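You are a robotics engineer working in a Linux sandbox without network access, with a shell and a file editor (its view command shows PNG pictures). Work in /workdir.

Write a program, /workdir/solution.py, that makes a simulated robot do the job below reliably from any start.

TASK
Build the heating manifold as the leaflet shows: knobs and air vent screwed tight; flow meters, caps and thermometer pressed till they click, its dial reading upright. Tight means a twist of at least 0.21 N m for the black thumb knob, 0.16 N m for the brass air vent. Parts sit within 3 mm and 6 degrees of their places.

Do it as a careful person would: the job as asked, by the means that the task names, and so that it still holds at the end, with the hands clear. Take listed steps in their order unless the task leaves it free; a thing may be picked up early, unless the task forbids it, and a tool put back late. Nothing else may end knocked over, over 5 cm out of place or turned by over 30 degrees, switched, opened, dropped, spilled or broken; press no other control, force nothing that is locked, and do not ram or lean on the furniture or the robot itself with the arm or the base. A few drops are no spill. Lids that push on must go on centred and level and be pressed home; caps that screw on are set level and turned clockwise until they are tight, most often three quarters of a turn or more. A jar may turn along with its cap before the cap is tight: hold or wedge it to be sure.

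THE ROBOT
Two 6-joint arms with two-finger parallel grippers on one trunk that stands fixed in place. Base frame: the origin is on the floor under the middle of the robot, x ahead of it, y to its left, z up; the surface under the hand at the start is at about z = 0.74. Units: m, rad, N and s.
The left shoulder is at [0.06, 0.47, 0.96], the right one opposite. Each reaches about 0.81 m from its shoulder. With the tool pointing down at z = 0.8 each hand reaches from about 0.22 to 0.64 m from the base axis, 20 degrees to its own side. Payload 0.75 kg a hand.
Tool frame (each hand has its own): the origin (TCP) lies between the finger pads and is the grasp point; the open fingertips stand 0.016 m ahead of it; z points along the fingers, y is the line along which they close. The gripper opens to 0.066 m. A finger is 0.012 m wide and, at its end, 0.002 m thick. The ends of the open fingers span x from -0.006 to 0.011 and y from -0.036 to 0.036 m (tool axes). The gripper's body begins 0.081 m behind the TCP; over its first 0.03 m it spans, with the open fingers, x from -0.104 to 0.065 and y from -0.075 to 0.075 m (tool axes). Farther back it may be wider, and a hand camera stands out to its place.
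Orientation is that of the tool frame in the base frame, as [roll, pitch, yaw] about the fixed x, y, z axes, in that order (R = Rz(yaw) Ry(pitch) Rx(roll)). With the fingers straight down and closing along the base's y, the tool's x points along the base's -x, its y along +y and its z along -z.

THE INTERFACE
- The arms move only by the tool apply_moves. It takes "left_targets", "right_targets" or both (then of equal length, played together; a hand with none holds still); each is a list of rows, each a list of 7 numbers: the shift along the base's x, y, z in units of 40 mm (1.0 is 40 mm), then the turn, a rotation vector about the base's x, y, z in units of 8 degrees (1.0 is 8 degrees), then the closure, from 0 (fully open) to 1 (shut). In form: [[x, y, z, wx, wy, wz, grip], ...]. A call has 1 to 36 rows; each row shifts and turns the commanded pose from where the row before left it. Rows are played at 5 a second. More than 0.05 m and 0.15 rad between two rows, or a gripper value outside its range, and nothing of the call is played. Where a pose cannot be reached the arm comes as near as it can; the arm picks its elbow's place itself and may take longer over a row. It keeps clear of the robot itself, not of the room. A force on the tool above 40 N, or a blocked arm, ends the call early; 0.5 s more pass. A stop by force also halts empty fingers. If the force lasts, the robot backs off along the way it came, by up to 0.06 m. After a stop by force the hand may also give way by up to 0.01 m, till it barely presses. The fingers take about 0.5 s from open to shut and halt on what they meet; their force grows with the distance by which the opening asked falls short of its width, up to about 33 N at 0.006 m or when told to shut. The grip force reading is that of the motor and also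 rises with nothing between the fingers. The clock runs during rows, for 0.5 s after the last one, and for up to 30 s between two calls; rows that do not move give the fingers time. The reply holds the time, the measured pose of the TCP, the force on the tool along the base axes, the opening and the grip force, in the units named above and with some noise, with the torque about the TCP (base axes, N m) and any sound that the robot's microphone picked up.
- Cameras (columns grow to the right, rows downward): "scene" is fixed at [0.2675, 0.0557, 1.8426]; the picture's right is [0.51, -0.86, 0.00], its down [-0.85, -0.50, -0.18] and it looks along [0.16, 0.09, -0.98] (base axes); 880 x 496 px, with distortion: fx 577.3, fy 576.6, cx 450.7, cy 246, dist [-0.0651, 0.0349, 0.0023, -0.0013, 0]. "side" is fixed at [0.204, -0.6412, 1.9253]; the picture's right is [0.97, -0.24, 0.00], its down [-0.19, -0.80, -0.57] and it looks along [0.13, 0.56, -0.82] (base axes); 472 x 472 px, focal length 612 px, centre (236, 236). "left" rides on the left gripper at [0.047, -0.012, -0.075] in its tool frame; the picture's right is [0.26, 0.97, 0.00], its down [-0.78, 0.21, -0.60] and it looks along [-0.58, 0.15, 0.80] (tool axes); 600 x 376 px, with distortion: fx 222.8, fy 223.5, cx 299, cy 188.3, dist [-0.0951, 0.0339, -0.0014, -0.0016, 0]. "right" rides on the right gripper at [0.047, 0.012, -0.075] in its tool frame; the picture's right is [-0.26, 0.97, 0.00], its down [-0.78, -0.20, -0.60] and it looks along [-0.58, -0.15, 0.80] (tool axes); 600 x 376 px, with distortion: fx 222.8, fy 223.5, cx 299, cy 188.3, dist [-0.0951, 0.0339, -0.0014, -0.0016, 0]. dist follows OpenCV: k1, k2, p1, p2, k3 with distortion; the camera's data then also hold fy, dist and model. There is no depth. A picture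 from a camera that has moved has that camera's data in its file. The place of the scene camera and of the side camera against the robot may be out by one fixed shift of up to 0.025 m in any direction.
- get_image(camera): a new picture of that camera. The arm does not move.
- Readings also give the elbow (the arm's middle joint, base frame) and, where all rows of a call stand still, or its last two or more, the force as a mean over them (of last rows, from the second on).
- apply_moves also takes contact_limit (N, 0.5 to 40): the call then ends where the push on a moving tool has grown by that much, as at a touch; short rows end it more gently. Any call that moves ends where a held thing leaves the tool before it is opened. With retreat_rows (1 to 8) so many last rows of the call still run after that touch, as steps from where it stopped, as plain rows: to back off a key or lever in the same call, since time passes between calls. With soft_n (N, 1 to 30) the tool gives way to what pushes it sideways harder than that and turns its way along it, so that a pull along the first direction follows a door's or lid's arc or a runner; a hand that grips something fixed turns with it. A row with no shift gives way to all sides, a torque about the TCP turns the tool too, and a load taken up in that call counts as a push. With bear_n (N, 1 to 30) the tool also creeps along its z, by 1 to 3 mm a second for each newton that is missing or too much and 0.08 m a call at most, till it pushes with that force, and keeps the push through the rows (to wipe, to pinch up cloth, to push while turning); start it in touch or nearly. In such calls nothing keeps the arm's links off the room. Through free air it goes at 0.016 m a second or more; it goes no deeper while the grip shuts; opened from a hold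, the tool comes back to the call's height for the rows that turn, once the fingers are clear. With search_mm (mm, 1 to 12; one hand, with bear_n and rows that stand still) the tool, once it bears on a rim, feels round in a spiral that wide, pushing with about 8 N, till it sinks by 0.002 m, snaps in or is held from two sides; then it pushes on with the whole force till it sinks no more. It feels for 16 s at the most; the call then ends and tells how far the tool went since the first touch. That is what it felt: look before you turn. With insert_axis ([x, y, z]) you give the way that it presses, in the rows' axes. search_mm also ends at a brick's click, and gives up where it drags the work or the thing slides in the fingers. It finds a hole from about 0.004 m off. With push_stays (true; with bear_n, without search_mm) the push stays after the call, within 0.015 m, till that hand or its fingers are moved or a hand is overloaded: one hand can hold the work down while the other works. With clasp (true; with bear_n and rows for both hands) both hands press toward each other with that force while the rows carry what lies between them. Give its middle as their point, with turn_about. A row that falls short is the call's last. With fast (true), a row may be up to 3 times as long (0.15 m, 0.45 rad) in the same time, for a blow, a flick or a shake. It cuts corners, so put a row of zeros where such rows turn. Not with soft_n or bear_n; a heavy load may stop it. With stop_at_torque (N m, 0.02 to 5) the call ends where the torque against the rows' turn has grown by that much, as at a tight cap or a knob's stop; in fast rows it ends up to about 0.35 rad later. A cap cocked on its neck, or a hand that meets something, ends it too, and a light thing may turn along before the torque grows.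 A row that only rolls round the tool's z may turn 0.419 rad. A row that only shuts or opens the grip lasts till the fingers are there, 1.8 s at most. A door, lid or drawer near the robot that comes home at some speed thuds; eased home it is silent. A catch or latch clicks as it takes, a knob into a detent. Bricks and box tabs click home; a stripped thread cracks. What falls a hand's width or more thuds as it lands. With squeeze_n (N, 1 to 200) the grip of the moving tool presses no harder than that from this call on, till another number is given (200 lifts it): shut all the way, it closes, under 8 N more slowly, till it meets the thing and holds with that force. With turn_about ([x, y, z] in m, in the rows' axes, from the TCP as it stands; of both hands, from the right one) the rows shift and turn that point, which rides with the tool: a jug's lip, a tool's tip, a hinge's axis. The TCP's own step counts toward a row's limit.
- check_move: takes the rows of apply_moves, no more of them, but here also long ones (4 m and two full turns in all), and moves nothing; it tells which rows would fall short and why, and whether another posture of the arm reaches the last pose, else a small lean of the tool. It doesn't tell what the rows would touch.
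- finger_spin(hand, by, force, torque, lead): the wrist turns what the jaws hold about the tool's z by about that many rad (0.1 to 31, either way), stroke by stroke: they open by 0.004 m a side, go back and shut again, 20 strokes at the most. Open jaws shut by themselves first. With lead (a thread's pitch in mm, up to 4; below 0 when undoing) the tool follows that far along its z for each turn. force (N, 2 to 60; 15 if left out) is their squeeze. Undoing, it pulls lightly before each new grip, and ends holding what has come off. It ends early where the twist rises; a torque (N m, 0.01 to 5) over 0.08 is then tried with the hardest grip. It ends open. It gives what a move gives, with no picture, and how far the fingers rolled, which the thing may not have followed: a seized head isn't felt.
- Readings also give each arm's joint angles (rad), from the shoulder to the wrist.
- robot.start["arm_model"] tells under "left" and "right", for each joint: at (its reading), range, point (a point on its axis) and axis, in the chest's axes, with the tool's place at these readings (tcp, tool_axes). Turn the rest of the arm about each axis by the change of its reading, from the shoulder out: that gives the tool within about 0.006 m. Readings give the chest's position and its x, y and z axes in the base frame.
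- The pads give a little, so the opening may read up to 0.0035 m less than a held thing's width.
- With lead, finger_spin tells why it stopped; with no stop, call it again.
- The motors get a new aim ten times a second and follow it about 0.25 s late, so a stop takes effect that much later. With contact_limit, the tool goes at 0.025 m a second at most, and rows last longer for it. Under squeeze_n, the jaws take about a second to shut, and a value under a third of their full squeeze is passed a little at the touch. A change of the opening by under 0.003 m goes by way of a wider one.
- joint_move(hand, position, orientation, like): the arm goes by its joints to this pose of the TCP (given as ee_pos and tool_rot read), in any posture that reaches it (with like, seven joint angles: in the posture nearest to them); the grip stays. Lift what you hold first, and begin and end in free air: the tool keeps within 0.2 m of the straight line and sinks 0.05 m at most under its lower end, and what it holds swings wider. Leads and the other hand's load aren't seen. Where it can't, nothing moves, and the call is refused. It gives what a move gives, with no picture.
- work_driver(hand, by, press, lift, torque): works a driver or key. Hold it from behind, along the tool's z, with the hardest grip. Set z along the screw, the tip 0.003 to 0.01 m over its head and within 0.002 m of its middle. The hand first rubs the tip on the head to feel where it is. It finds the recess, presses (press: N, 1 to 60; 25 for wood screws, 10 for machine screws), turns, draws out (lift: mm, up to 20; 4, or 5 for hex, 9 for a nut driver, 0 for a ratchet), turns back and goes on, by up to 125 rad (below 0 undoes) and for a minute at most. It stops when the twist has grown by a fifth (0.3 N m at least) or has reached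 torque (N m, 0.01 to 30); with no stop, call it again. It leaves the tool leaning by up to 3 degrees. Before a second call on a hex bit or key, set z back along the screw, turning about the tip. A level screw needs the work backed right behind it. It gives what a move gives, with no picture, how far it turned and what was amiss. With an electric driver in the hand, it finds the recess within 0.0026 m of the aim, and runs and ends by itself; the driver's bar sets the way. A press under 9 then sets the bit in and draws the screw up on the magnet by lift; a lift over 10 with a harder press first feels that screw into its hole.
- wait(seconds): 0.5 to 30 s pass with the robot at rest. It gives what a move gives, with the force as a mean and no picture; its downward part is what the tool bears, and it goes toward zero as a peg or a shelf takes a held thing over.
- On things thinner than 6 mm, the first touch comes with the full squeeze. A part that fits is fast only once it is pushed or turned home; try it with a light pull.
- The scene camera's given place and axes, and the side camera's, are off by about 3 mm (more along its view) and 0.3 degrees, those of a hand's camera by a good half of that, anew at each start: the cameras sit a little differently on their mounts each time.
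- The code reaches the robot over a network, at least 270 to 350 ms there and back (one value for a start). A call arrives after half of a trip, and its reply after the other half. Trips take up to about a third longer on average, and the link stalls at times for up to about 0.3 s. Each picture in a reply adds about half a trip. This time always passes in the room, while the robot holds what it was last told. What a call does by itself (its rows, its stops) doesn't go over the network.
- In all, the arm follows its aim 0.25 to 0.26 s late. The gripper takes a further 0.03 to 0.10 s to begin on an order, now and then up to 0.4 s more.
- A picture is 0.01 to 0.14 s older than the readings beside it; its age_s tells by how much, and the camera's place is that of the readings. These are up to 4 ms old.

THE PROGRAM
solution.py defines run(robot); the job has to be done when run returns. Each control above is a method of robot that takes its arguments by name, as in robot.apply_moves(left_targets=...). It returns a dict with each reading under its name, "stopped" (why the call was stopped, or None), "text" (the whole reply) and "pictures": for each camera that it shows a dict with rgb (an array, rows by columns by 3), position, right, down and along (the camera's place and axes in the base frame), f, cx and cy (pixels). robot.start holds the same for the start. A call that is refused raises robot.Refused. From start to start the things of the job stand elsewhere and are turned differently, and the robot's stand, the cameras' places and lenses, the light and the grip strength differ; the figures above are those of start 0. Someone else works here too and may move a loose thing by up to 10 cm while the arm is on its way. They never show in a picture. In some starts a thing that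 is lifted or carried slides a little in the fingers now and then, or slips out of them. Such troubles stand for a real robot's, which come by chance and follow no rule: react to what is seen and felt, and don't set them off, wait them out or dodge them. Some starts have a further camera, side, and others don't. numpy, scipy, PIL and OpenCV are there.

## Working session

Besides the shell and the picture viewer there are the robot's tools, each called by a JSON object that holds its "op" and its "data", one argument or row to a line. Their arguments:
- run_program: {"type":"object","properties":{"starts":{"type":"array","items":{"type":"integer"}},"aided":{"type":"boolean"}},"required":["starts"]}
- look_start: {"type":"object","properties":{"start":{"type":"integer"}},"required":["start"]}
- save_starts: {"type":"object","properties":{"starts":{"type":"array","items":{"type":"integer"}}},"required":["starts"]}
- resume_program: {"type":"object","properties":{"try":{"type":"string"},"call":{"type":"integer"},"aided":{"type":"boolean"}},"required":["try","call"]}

Start 0 reads:
clock: 0.0
left_ee_pos: [0.3565, 0.4362, 1.0536]
left_tool_rot: [3.14, -0.009, 3.141]
left_ft_force: [1.1, -0.3, -0.2]
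left_moment: [0.01, 0.01, 0.01]
left_gripper_width: 0.0656
left_grip_force: 0.1
left_joint angles: [0.113, -0.194, 0.0, 1.808, 0.0, 1.539, 0.113]
left_elbow: [0.0626, 0.4698, 1.2636]
right_ee_pos: [0.3512, -0.0274, 0.9805]
right_tool_rot: [-3.128, -0.01, -3.138]
right_ft_force: [0.7, -0.6, 0.9]
right_moment: [-0.01, 0.0, -0.02]
right_gripper_width: 0.0661
right_grip_force: 0.2
right_joint angles: [0.988, 0.677, 0.0, 0.815, 0.002, 1.667, 0.983]
right_elbow: [0.1861, -0.2735, 1.1584]
chest position: [0.0, 0.0, 0.9599]
chest axes: [[1.0, -0.0002, 0.0], [0.0002, 1.0, 0.0], [0.0, 0.0, 1.0]]
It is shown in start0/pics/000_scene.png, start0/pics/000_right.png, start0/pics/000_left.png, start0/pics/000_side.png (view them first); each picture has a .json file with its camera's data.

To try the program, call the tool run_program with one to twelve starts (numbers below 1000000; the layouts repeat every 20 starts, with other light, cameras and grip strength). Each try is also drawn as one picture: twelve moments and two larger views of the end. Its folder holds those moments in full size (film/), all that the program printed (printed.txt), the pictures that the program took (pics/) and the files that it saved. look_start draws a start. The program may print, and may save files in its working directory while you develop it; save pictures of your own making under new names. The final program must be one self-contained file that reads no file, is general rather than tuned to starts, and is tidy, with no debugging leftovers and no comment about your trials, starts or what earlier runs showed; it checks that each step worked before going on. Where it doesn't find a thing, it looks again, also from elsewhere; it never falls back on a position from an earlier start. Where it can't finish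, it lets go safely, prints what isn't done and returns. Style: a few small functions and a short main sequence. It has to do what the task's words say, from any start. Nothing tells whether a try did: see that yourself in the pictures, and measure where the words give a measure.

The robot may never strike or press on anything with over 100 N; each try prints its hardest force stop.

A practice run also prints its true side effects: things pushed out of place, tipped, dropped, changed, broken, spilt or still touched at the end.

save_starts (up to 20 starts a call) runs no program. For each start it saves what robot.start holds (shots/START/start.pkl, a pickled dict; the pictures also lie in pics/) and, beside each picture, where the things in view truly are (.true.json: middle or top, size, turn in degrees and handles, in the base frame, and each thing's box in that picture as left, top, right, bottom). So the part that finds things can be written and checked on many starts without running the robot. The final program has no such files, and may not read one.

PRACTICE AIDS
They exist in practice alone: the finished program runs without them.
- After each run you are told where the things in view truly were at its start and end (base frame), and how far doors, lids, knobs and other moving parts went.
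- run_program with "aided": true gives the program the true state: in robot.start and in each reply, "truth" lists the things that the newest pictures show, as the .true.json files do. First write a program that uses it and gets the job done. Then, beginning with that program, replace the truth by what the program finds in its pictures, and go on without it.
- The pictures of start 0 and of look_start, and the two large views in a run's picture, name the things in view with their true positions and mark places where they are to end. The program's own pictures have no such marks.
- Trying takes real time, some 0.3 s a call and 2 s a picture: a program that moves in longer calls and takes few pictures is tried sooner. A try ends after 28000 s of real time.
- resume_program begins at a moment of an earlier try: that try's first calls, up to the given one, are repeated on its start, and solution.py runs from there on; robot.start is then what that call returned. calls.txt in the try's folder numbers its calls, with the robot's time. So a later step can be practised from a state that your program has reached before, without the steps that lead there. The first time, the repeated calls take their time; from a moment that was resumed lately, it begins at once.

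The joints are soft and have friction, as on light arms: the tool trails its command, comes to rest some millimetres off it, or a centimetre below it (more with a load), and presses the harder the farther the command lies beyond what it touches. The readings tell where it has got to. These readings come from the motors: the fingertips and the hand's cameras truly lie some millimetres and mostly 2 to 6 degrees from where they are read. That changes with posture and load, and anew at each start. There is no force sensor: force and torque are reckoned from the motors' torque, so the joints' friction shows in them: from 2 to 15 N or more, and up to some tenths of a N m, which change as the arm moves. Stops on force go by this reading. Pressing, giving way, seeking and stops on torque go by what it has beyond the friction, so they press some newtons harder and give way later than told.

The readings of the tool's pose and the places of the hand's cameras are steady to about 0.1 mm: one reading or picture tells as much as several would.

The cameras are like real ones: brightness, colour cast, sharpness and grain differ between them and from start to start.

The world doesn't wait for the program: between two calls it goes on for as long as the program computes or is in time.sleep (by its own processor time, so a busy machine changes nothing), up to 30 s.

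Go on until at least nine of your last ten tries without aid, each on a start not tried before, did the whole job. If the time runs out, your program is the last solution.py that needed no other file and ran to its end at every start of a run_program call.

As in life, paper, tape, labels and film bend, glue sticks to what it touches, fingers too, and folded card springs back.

```bash
cd /workdir; ls -laR . | head -60; cat start0/pics/*.json; nproc; free -g
```

```text
.:
total 16
drwxr-xr-x  4 agent agent 4096 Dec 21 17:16 .
drwxr-xr-x 22 root  root  4096 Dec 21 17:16 ..
drwxr-xr-x  2 agent agent 4096 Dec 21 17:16 pics
drwxr-xr-x  3 agent agent 4096 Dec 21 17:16 start0

./pics:
total 8
drwxr-xr-x 2 agent agent 4096 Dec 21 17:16 .
drwxr-xr-x 4 agent agent 4096 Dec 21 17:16 ..

./start0:
total 12
drwxr-xr-x 3 agent agent 4096 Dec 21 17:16 .
drwxr-xr-x 4 agent agent 4096 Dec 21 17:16 ..
drwxr-xr-x 2 agent agent 4096 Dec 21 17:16 pics

./start0/pics:
total 1560
drwxr-xr-x 2 agent agent   4096 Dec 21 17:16 .
drwxr-xr-x 3 agent agent   4096 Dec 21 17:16 ..
-rw-r--r-- 1 agent agent    276 Jan  1  1970 000_left.json
-rw-r--r-- 1 agent agent 280074 Jan  1  1970 000_left.png
-rw-r--r-- 1 agent agent    281 Jan  1  1970 000_right.json
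-rw-r--r-- 1 agent agent 319997 Jan  1  1970 000_right.png
-rw-r--r-- 1 agent agent    277 Jan  1  1970 000_scene.json
-rw-r--r-- 1 agent agent 622828 Jan  1  1970 000_scene.png
-rw-r--r-- 1 agent agent    198 Jan  1  1970 000_side.json
-rw-r--r-- 1 agent agent 336490 Jan  1  1970 000_side.png
{"position": [0.3092, 0.4233, 1.1293], "right": [-0.2546, 0.967, 0.0034], "down": [0.7812, 0.2037, 0.5903], "along": [0.5701, 0.153, -0.8072], "f": 222.8, "cx": 299.0, "cy": 188.3, "fy": 223.5, "dist": [-0.0951, 0.0339, -0.0014, -0.0016, 0], "model": "radial", "age_s": 0.043}{"position": [0.3045, -0.0145, 1.0563], "right": [0.2526, 0.9674, -0.0165], "down": [0.7823, -0.1941, 0.5919], "along": [0.5694, -0.1625, -0.8059], "f": 222.8, "cx": 299.0, "cy": 188.3, "fy": 223.5, "dist": [-0.0951, 0.0339, -0.0014, -0.0016, 0], "model": "radial", "age_s": 0.024}{"position": [0.2675, 0.0557, 1.8426], "right": [0.5075, -0.8617, 0.0], "down": [-0.8469, -0.4988, -0.1841], "along": [0.1587, 0.0934, -0.9829], "f": 577.3, "cx": 450.7, "cy": 246.0, "fy": 576.6, "dist": [-0.0651, 0.0349, 0.0023, -0.0013, 0], "model": "radial", "age_s": 0.065}{"position": [0.204, -0.6412, 1.9253], "right": [0.9719, -0.2352, 0.0], "down": [-0.1927, -0.7963, -0.5734], "along": [0.1349, 0.5573, -0.8193], "f": 612.0, "cx": 236.0, "cy": 236.0, "age_s": 0.085}2
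               total        used        free      shared  buff/cache   available
Mem:               3           0           3           0           0           3
Swap:              0           0           0
```

View /workdir/start0/pics/000_scene.png

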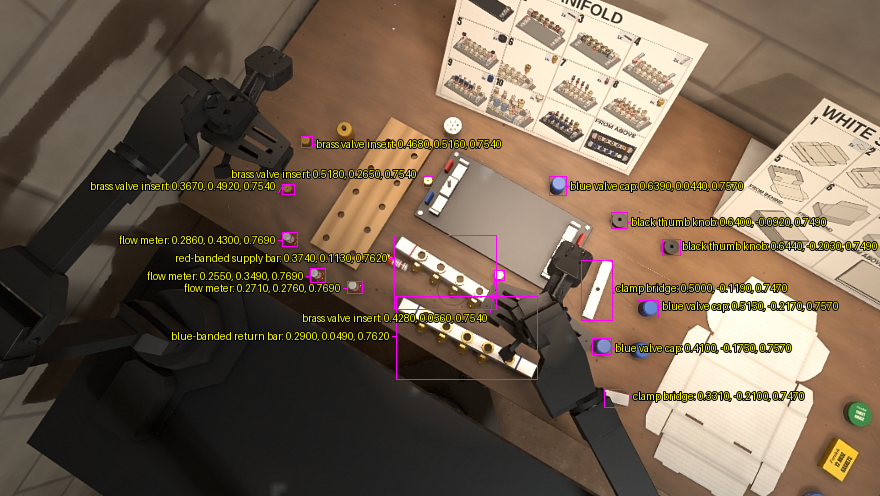

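View /workdir/start0/pics/000_right.png

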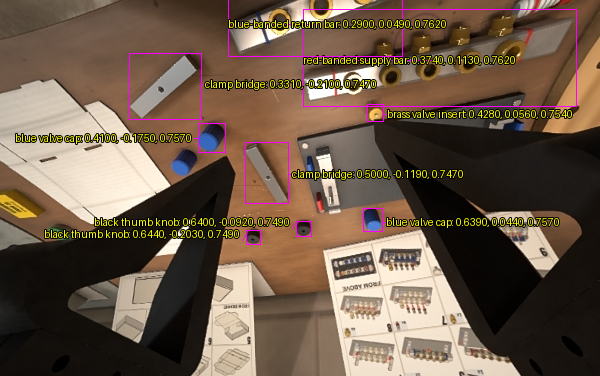

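View /workdir/start0/pics/000_left.png

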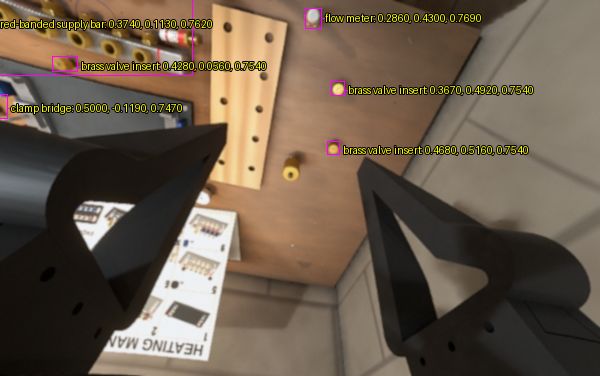

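View /workdir/start0/pics/000_side.png

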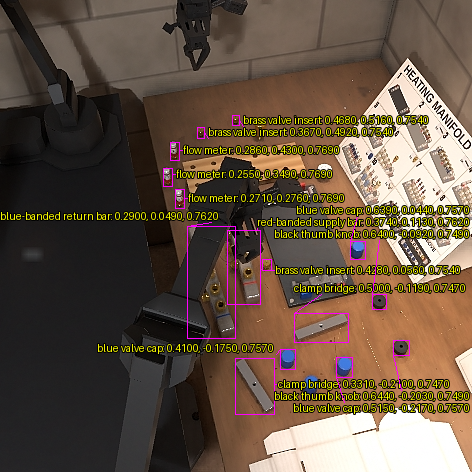

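{"op": "save_starts", "data": {
  "starts": [0,1,2,3,4,5,6,7,8,9,10,11,12,13,14,15,16,17,18,19]
}}

```text
shots/0: start.pkl, pics/000_scene.true.json, pics/000_right.true.json, pics/000_left.true.json, pics/000_side.true.json
shots/1: start.pkl, pics/000_scene.true.json, pics/000_right.true.json, pics/000_left.true.json, pics/000_side.true.json
shots/2: start.pkl, pics/000_scene.true.json, pics/000_right.true.json, pics/000_left.true.json, pics/000_side.true.json
shots/3: start.pkl, pics/000_scene.true.json, pics/000_right.true.json, pics/000_left.true.json, pics/000_side.true.json
shots/4: start.pkl, pics/000_scene.true.json, pics/000_right.true.json, pics/000_left.true.json, pics/000_side.true.json
shots/5: start.pkl, pics/000_scene.true.json, pics/000_right.true.json, pics/000_left.true.json, pics/000_side.true.json
shots/6: start.pkl, pics/000_scene.true.json, pics/000_right.true.json, pics/000_left.true.json, pics/000_side.true.json
shots/7: start.pkl, pics/000_scene.true.json, pics/000_right.true.json, pics/000_left.true.json, pics/000_side.true.json
shots/8: start.pkl, pics/000_scene.true.json, pics/000_right.true.json, pics/000_left.true.json, pics/000_side.true.json
shots/9: start.pkl, pics/000_scene.true.json, pics/000_right.true.json, pics/000_left.true.json, pics/000_side.true.json
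shots/10: start.pkl, pics/000_scene.true.json, pics/000_right.true.json, pics/000_left.true.json, pics/000_side.true.json
shots/11: start.pkl, pics/000_scene.true.json, pics/000_right.true.json, pics/000_left.true.json, pics/000_side.true.json
shots/12: start.pkl, pics/000_scene.true.json, pics/000_right.true.json, pics/000_left.true.json, pics/000_side.true.json
shots/13: start.pkl, pics/000_scene.true.json, pics/000_right.true.json, pics/000_left.true.json, pics/000_side.true.json
shots/14: start.pkl, pics/000_scene.true.json, pics/000_right.true.json, pics/000_left.true.json, pics/000_side.true.json
shots/15: start.pkl, pics/000_scene.true.json, pics/000_right.true.json, pics/000_left.true.json, pics/000_side.true.json
shots/16: start.pkl, pics/000_scene.true.json, pics/000_right.true.json, pics/000_left.true.json, pics/000_side.true.json
shots/17: start.pkl, pics/000_scene.true.json, pics/000_right.true.json, pics/000_left.true.json, pics/000_side.true.json
shots/18: start.pkl, pics/000_scene.true.json, pics/000_right.true.json, pics/000_left.true.json, pics/000_side.true.json
shots/19: start.pkl, pics/000_scene.true.json, pics/000_right.true.json, pics/000_left.true.json, pics/000_side.true.json
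```

```bash
cd /workdir; ls -R shots/0; cat shots/0/pics/000_scene.true.json; echo; python3 -c "
import pickle
s=pickle.load(open('shots/0/start.pkl','rb'))
for k,v in s.items():
    if k=='pictures':
        for c,p in v.items(): print(c,{a:(b.shape if hasattr(b,'shape') else b) for a,b in p.items()})
    else: print(k,repr(v))
"; python3 --version; pip list 2>/dev/null; which gcc g++ cc
```

```text
shots/0:
pics
start.pkl

shots/0/pics:
000_left.json
000_left.png
000_left.true.json
000_right.json
000_right.png
000_right.true.json
000_scene.json
000_scene.png
000_scene.true.json
000_side.json
000_side.png
000_side.true.json
{"time_s": 0.0, "things": [{"name": "red-banded supply bar", "centre": [0.374, 0.113, 0.762], "size": [0.28, 0.045, 0.044], "yaw": -92.0, "tilt": 0, "foot_top_z": [0.74, 0.784], "box": [394, 235, 496, 309]}, {"name": "blue-banded return bar", "centre": [0.29, 0.049, 0.762], "size": [0.28, 0.045, 0.044], "yaw": -86.0, "tilt": 0, "foot_top_z": [0.74, 0.784], "box": [396, 296, 537, 379]}, {"name": "clamp bridge", "centre": [0.331, -0.21, 0.747], "size": [0.02, 0.116, 0.015], "yaw": 17.0, "tilt": 0, "foot_top_z": [0.74, 0.755], "box": [604, 389, 629, 407]}, {"name": "clamp bridge", "centre": [0.5, -0.119, 0.747], "size": [0.02, 0.116, 0.015], "yaw": 98.0, "tilt": 0, "foot_top_z": [0.74, 0.755], "box": [581, 260, 612, 320]}, {"name": "brass valve insert", "centre": [0.367, 0.492, 0.754], "size": [0.019, 0.019, 0.029], "yaw": -83.0, "tilt": 0, "foot_top_z": [0.74, 0.769], "box": [282, 184, 294, 194]}, {"name": "brass valve insert", "centre": [0.518, 0.265, 0.754], "size": [0.019, 0.019, 0.029], "yaw": -8.0, "tilt": 0, "foot_top_z": [0.74, 0.769], "box": [423, 176, 433, 187]}, {"name": "brass valve insert", "centre": [0.428, 0.056, 0.754], "size": [0.019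, 0.019, 0.029], "yaw": -10.0, "tilt": 0, "foot_top_z": [0.74, 0.769], "box": [494, 270, 504, 280]}, {"name": "brass valve insert", "centre": [0.468, 0.516, 0.754], "size": [0.019, 0.019, 0.029], "yaw": -95.0, "tilt": 0, "foot_top_z": [0.74, 0.769], "box": [301, 136, 312, 147]}, {"name": "black thumb knob", "centre": [0.644, -0.203, 0.749], "size": [0.029, 0.029, 0.019], "yaw": 107.0, "tilt": 0, "foot_top_z": [0.74, 0.759], "box": [662, 239, 680, 255]}, {"name": "black thumb knob", "centre": [0.64, -0.092, 0.749], "size": [0.029, 0.029, 0.019], "yaw": -36.0, "tilt": 0, "foot_top_z": [0.74, 0.759], "box": [611, 212, 627, 228]}, {"name": "flow meter", "centre": [0.255, 0.349, 0.769], "size": [0.023, 0.02, 0.058], "yaw": 24.0, "tilt": 0, "foot_top_z": [0.74, 0.798], "box": [310, 268, 325, 282]}, {"name": "blue valve cap", "centre": [0.515, -0.217, 0.757], "size": [0.028, 0.028, 0.035], "yaw": -168.0, "tilt": 0, "foot_top_z": [0.74, 0.775], "box": [637, 300, 658, 317]}, {"name": "flow meter", "centre": [0.271, 0.276, 0.769], "size": [0.023, 0.02, 0.058], "yaw": 14.0, "tilt": 0, "foot_top_z": [0.74, 0.798], "box": [347, 281, 362, 293]}, {"name": "blue valve cap", "centre": [0.639, 0.044, 0.757], "size": [0.028, 0.028, 0.035], "yaw": -170.0, "tilt": 0, "foot_top_z": [0.74, 0.775], "box": [549, 176, 566, 195]}, {"name": "flow meter", "centre": [0.286, 0.43, 0.769], "size": [0.023, 0.02, 0.058], "yaw": -91.0, "tilt": 0, "foot_top_z": [0.74, 0.798], "box": [282, 232, 297, 246]}, {"name": "blue valve cap", "centre": [0.41, -0.175, 0.757], "size": [0.028, 0.028, 0.035], "yaw": -148.0, "tilt": 0, "foot_top_z": [0.74, 0.775], "box": [592, 338, 611, 354]}]}
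stopped None
text 'clock: 0.0\nleft_ee_pos: [0.3565, 0.4362, 1.0536]\nleft_tool_rot: [3.14, -0.009, 3.141]\nleft_ft_force: [1.1, -0.3, -0.2]\nleft_moment: [0.01, 0.01, 0.01]\nleft_gripper_width: 0.0656\nleft_grip_force: 0.1\nleft_joint angles: [0.113, -0.194, 0.0, 1.808, 0.0, 1.539, 0.113]\nleft_elbow: [0.0626, 0.4698, 1.2636]\nright_ee_pos: [0.3512, -0.0274, 0.9805]\nright_tool_rot: [-3.128, -0.01, -3.138]\nright_ft_force: [0.7, -0.6, 0.9]\nright_moment: [-0.01, 0.0, -0.02]\nright_gripper_width: 0.0661\nright_grip_force: 0.2\nright_joint angles: [0.988, 0.677, 0.0, 0.815, 0.002, 1.667, 0.983]\nright_elbow: [0.1861, -0.2735, 1.1584]\nchest position: [0.0, 0.0, 0.9599]\nchest axes: [[1.0, -0.0002, 0.0], [0.0002, 1.0, 0.0], [0.0, 0.0, 1.0]]'
clock 0.0
left_ee_pos [0.3565, 0.4362, 1.0536]
left_tool_rot [3.14, -0.009, 3.141]
left_ft_force [1.1, -0.3, -0.2]
left_moment [0.01, 0.01, 0.01]
left_gripper_width 0.0656
left_grip_force 0.1
left_joint angles [0.113, -0.194, 0.0, 1.808, 0.0, 1.539, 0.113]
left_elbow [0.0626, 0.4698, 1.2636]
right_ee_pos [0.3512, -0.0274, 0.9805]
right_tool_rot [-3.128, -0.01, -3.138]
right_ft_force [0.7, -0.6, 0.9]
right_moment [-0.01, 0.0, -0.02]
right_gripper_width 0.0661
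right_grip_force 0.2
right_joint angles [0.988, 0.677, 0.0, 0.815, 0.002, 1.667, 0.983]
right_elbow [0.1861, -0.2735, 1.1584]
chest position [0.0, 0.0, 0.9599]
chest axes [[1.0, -0.0002, 0.0], [0.0002, 1.0, 0.0], [0.0, 0.0, 1.0]]
scene {'position': (3,), 'right': (3,), 'down': (3,), 'along': (3,), 'f': 577.3, 'cx': 450.7, 'cy': 246.0, 'fy': 576.6, 'dist': (5,), 'model': 'radial', 'age_s': 0.065, 'rgb': (496, 880, 3)}
right {'position': (3,), 'right': (3,), 'down': (3,), 'along': (3,), 'f': 222.8, 'cx': 299.0, 'cy': 188.3, 'fy': 223.5, 'dist': (5,), 'model': 'radial', 'age_s': 0.024, 'rgb': (376, 600, 3)}
left {'position': (3,), 'right': (3,), 'down': (3,), 'along': (3,), 'f': 222.8, 'cx': 299.0, 'cy': 188.3, 'fy': 223.5, 'dist': (5,), 'model': 'radial', 'age_s': 0.043, 'rgb': (376, 600, 3)}
side {'position': (3,), 'right': (3,), 'down': (3,), 'along': (3,), 'f': 612.0, 'cx': 236.0, 'cy': 236.0, 'age_s': 0.085, 'rgb': (472, 472, 3)}
arm_model {'left': {'at': [0.11414, -0.1946, 0.0, 1.80746, -0.00052, 1.53868, 0.11327], 'range': [[-3.05433, 3.05433], [-1.81514, 1.22173], [0.0, 0.0], [0.03491, 3.10669], [-3.05433, 3.05433], [-1.8326, 2.19911], [-3.05433, 3.05433]], 'point': [[0.06, 0.47, -0.0481], [0.06, 0.47, 0.0], [0.06, 0.47, 0.0], [0.0604, 0.47, 0.3059], [0.2589, 0.4472, 0.2974], [0.3582, 0.4358, 0.2932], [0.3572, 0.436, 0.1885]], 'axis': [[0.0, 0.0, -1.0], [0.1139, 0.9935, 0.0], [0.0, 0.0, 0.0], [0.1139, 0.9935, 0.0], [-0.9926, 0.1138, 0.0421], [0.1139, 0.9935, 0.0005], [0.0098, -0.0016, 1.0]], 'slides': [False, False, False, False, False, False, False], 'tcp': [0.3563, 0.4361, 0.0935], 'tool_axes': [[-1.0, 0.0001, 0.009], [0.0001, 1.0, 0.0016], [-0.009, 0.0016, -1.0]]}, 'right': {'at': [0.98838, 0.67684, 0.0, 0.81542, 0.00175, 1.66696, 0.98332], 'range': [[-3.05433, 3.05433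], [-1.81514, 1.22173], [0.0, 0.0], [0.03491, 3.10669], [-3.05433, 3.05433], [-1.8326, 2.19911], [-3.05433, 3.05433]], 'point': [[0.06, -0.47, -0.048], [0.06, -0.47, 0.0], [0.06, -0.47, 0.0], [0.1889, -0.2743, 0.1966], [0.2985, -0.1078, 0.2122], [0.3534, -0.0245, 0.2201], [0.3522, -0.0259, 0.1154]], 'axis': [[0.0, 0.0, 1.0], [-0.8352, 0.55, 0.0], [0.0, 0.0, 0.0], [-0.8352, 0.55, 0.0], [0.5483, 0.8326, 0.0784], [-0.8353, 0.5499, 0.0018], [-0.0112, -0.0138, -0.9998]], 'slides': [False, False, False, False, False, False, False], 'tcp': [0.3512, -0.0273, 0.0204], 'tool_axes': [[-0.9999, -0.0045, 0.0105], [-0.0047, 0.9999, -0.0137], [-0.0104, -0.0138, -0.9999]]}}
Python 3.13.15which: no gcc in (/usr/local/sbin:/usr/local/bin:/usr/sbin:/usr/bin:/sbin:/bin)
which: no g++ in (/usr/local/sbin:/usr/local/bin:/usr/sbin:/usr/bin:/sbin:/bin)
which: no cc in (/usr/local/sbin:/usr/local/bin:/usr/sbin:/usr/bin:/sbin:/bin)
```

```bash
cd /workdir; python3 -c "
import numpy, scipy, cv2, PIL; print(numpy.__version__, scipy.__version__, cv2.__version__, PIL.__version__)
import pkgutil; print([m.name for m in pkgutil.iter_modules() if 'site-packages' in getattr(m.module_finder,'path','')])
"
mkdir -p v; python3 -c "
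import cv2,numpy as np
for s in range(0,20,4):
    ims=[cv2.imread(f'shots/{i}/pics/000_scene.png') for i in range(s,s+4)]
    print([i.shape for i in ims])
    cv2.imwrite(f'v/scenes{s}.png',np.vstack([np.hstack(ims[:2]),np.hstack(ims[2:])]))
im=cv2.imread('shots/0/pics/000_scene.png')
cv2.imwrite('v/a.png',cv2.resize(im[0:200,420:720],None,fx=5,fy=5,interpolation=cv2.INTER_CUBIC))
cv2.imwrite('v/b.png',cv2.resize(im[100:420,260:720],None,fx=3.5,fy=3.5,interpolation=cv2.INTER_CUBIC))
"
```

```text
2.3.5 1.16.1 4.12.0 12.3.0
['OpenGL', 'PIL', 'absl', 'etils', 'fsspec', 'glfw', 'importlib_resources', 'mujoco', 'numpy', 'scipy', 'typing_extensions', 'zipp']
[(496, 880, 3), (496, 880, 3), (496, 880, 3), (496, 880, 3)]
[(496, 880, 3), (496, 880, 3), (496, 880, 3), (496, 880, 3)]
[(496, 880, 3), (496, 880, 3), (496, 880, 3), (496, 880, 3)]
[(496, 880, 3), (496, 880, 3), (496, 880, 3), (496, 880, 3)]
[(496, 880, 3), (496, 880, 3), (496, 880, 3), (496, 880, 3)]
```

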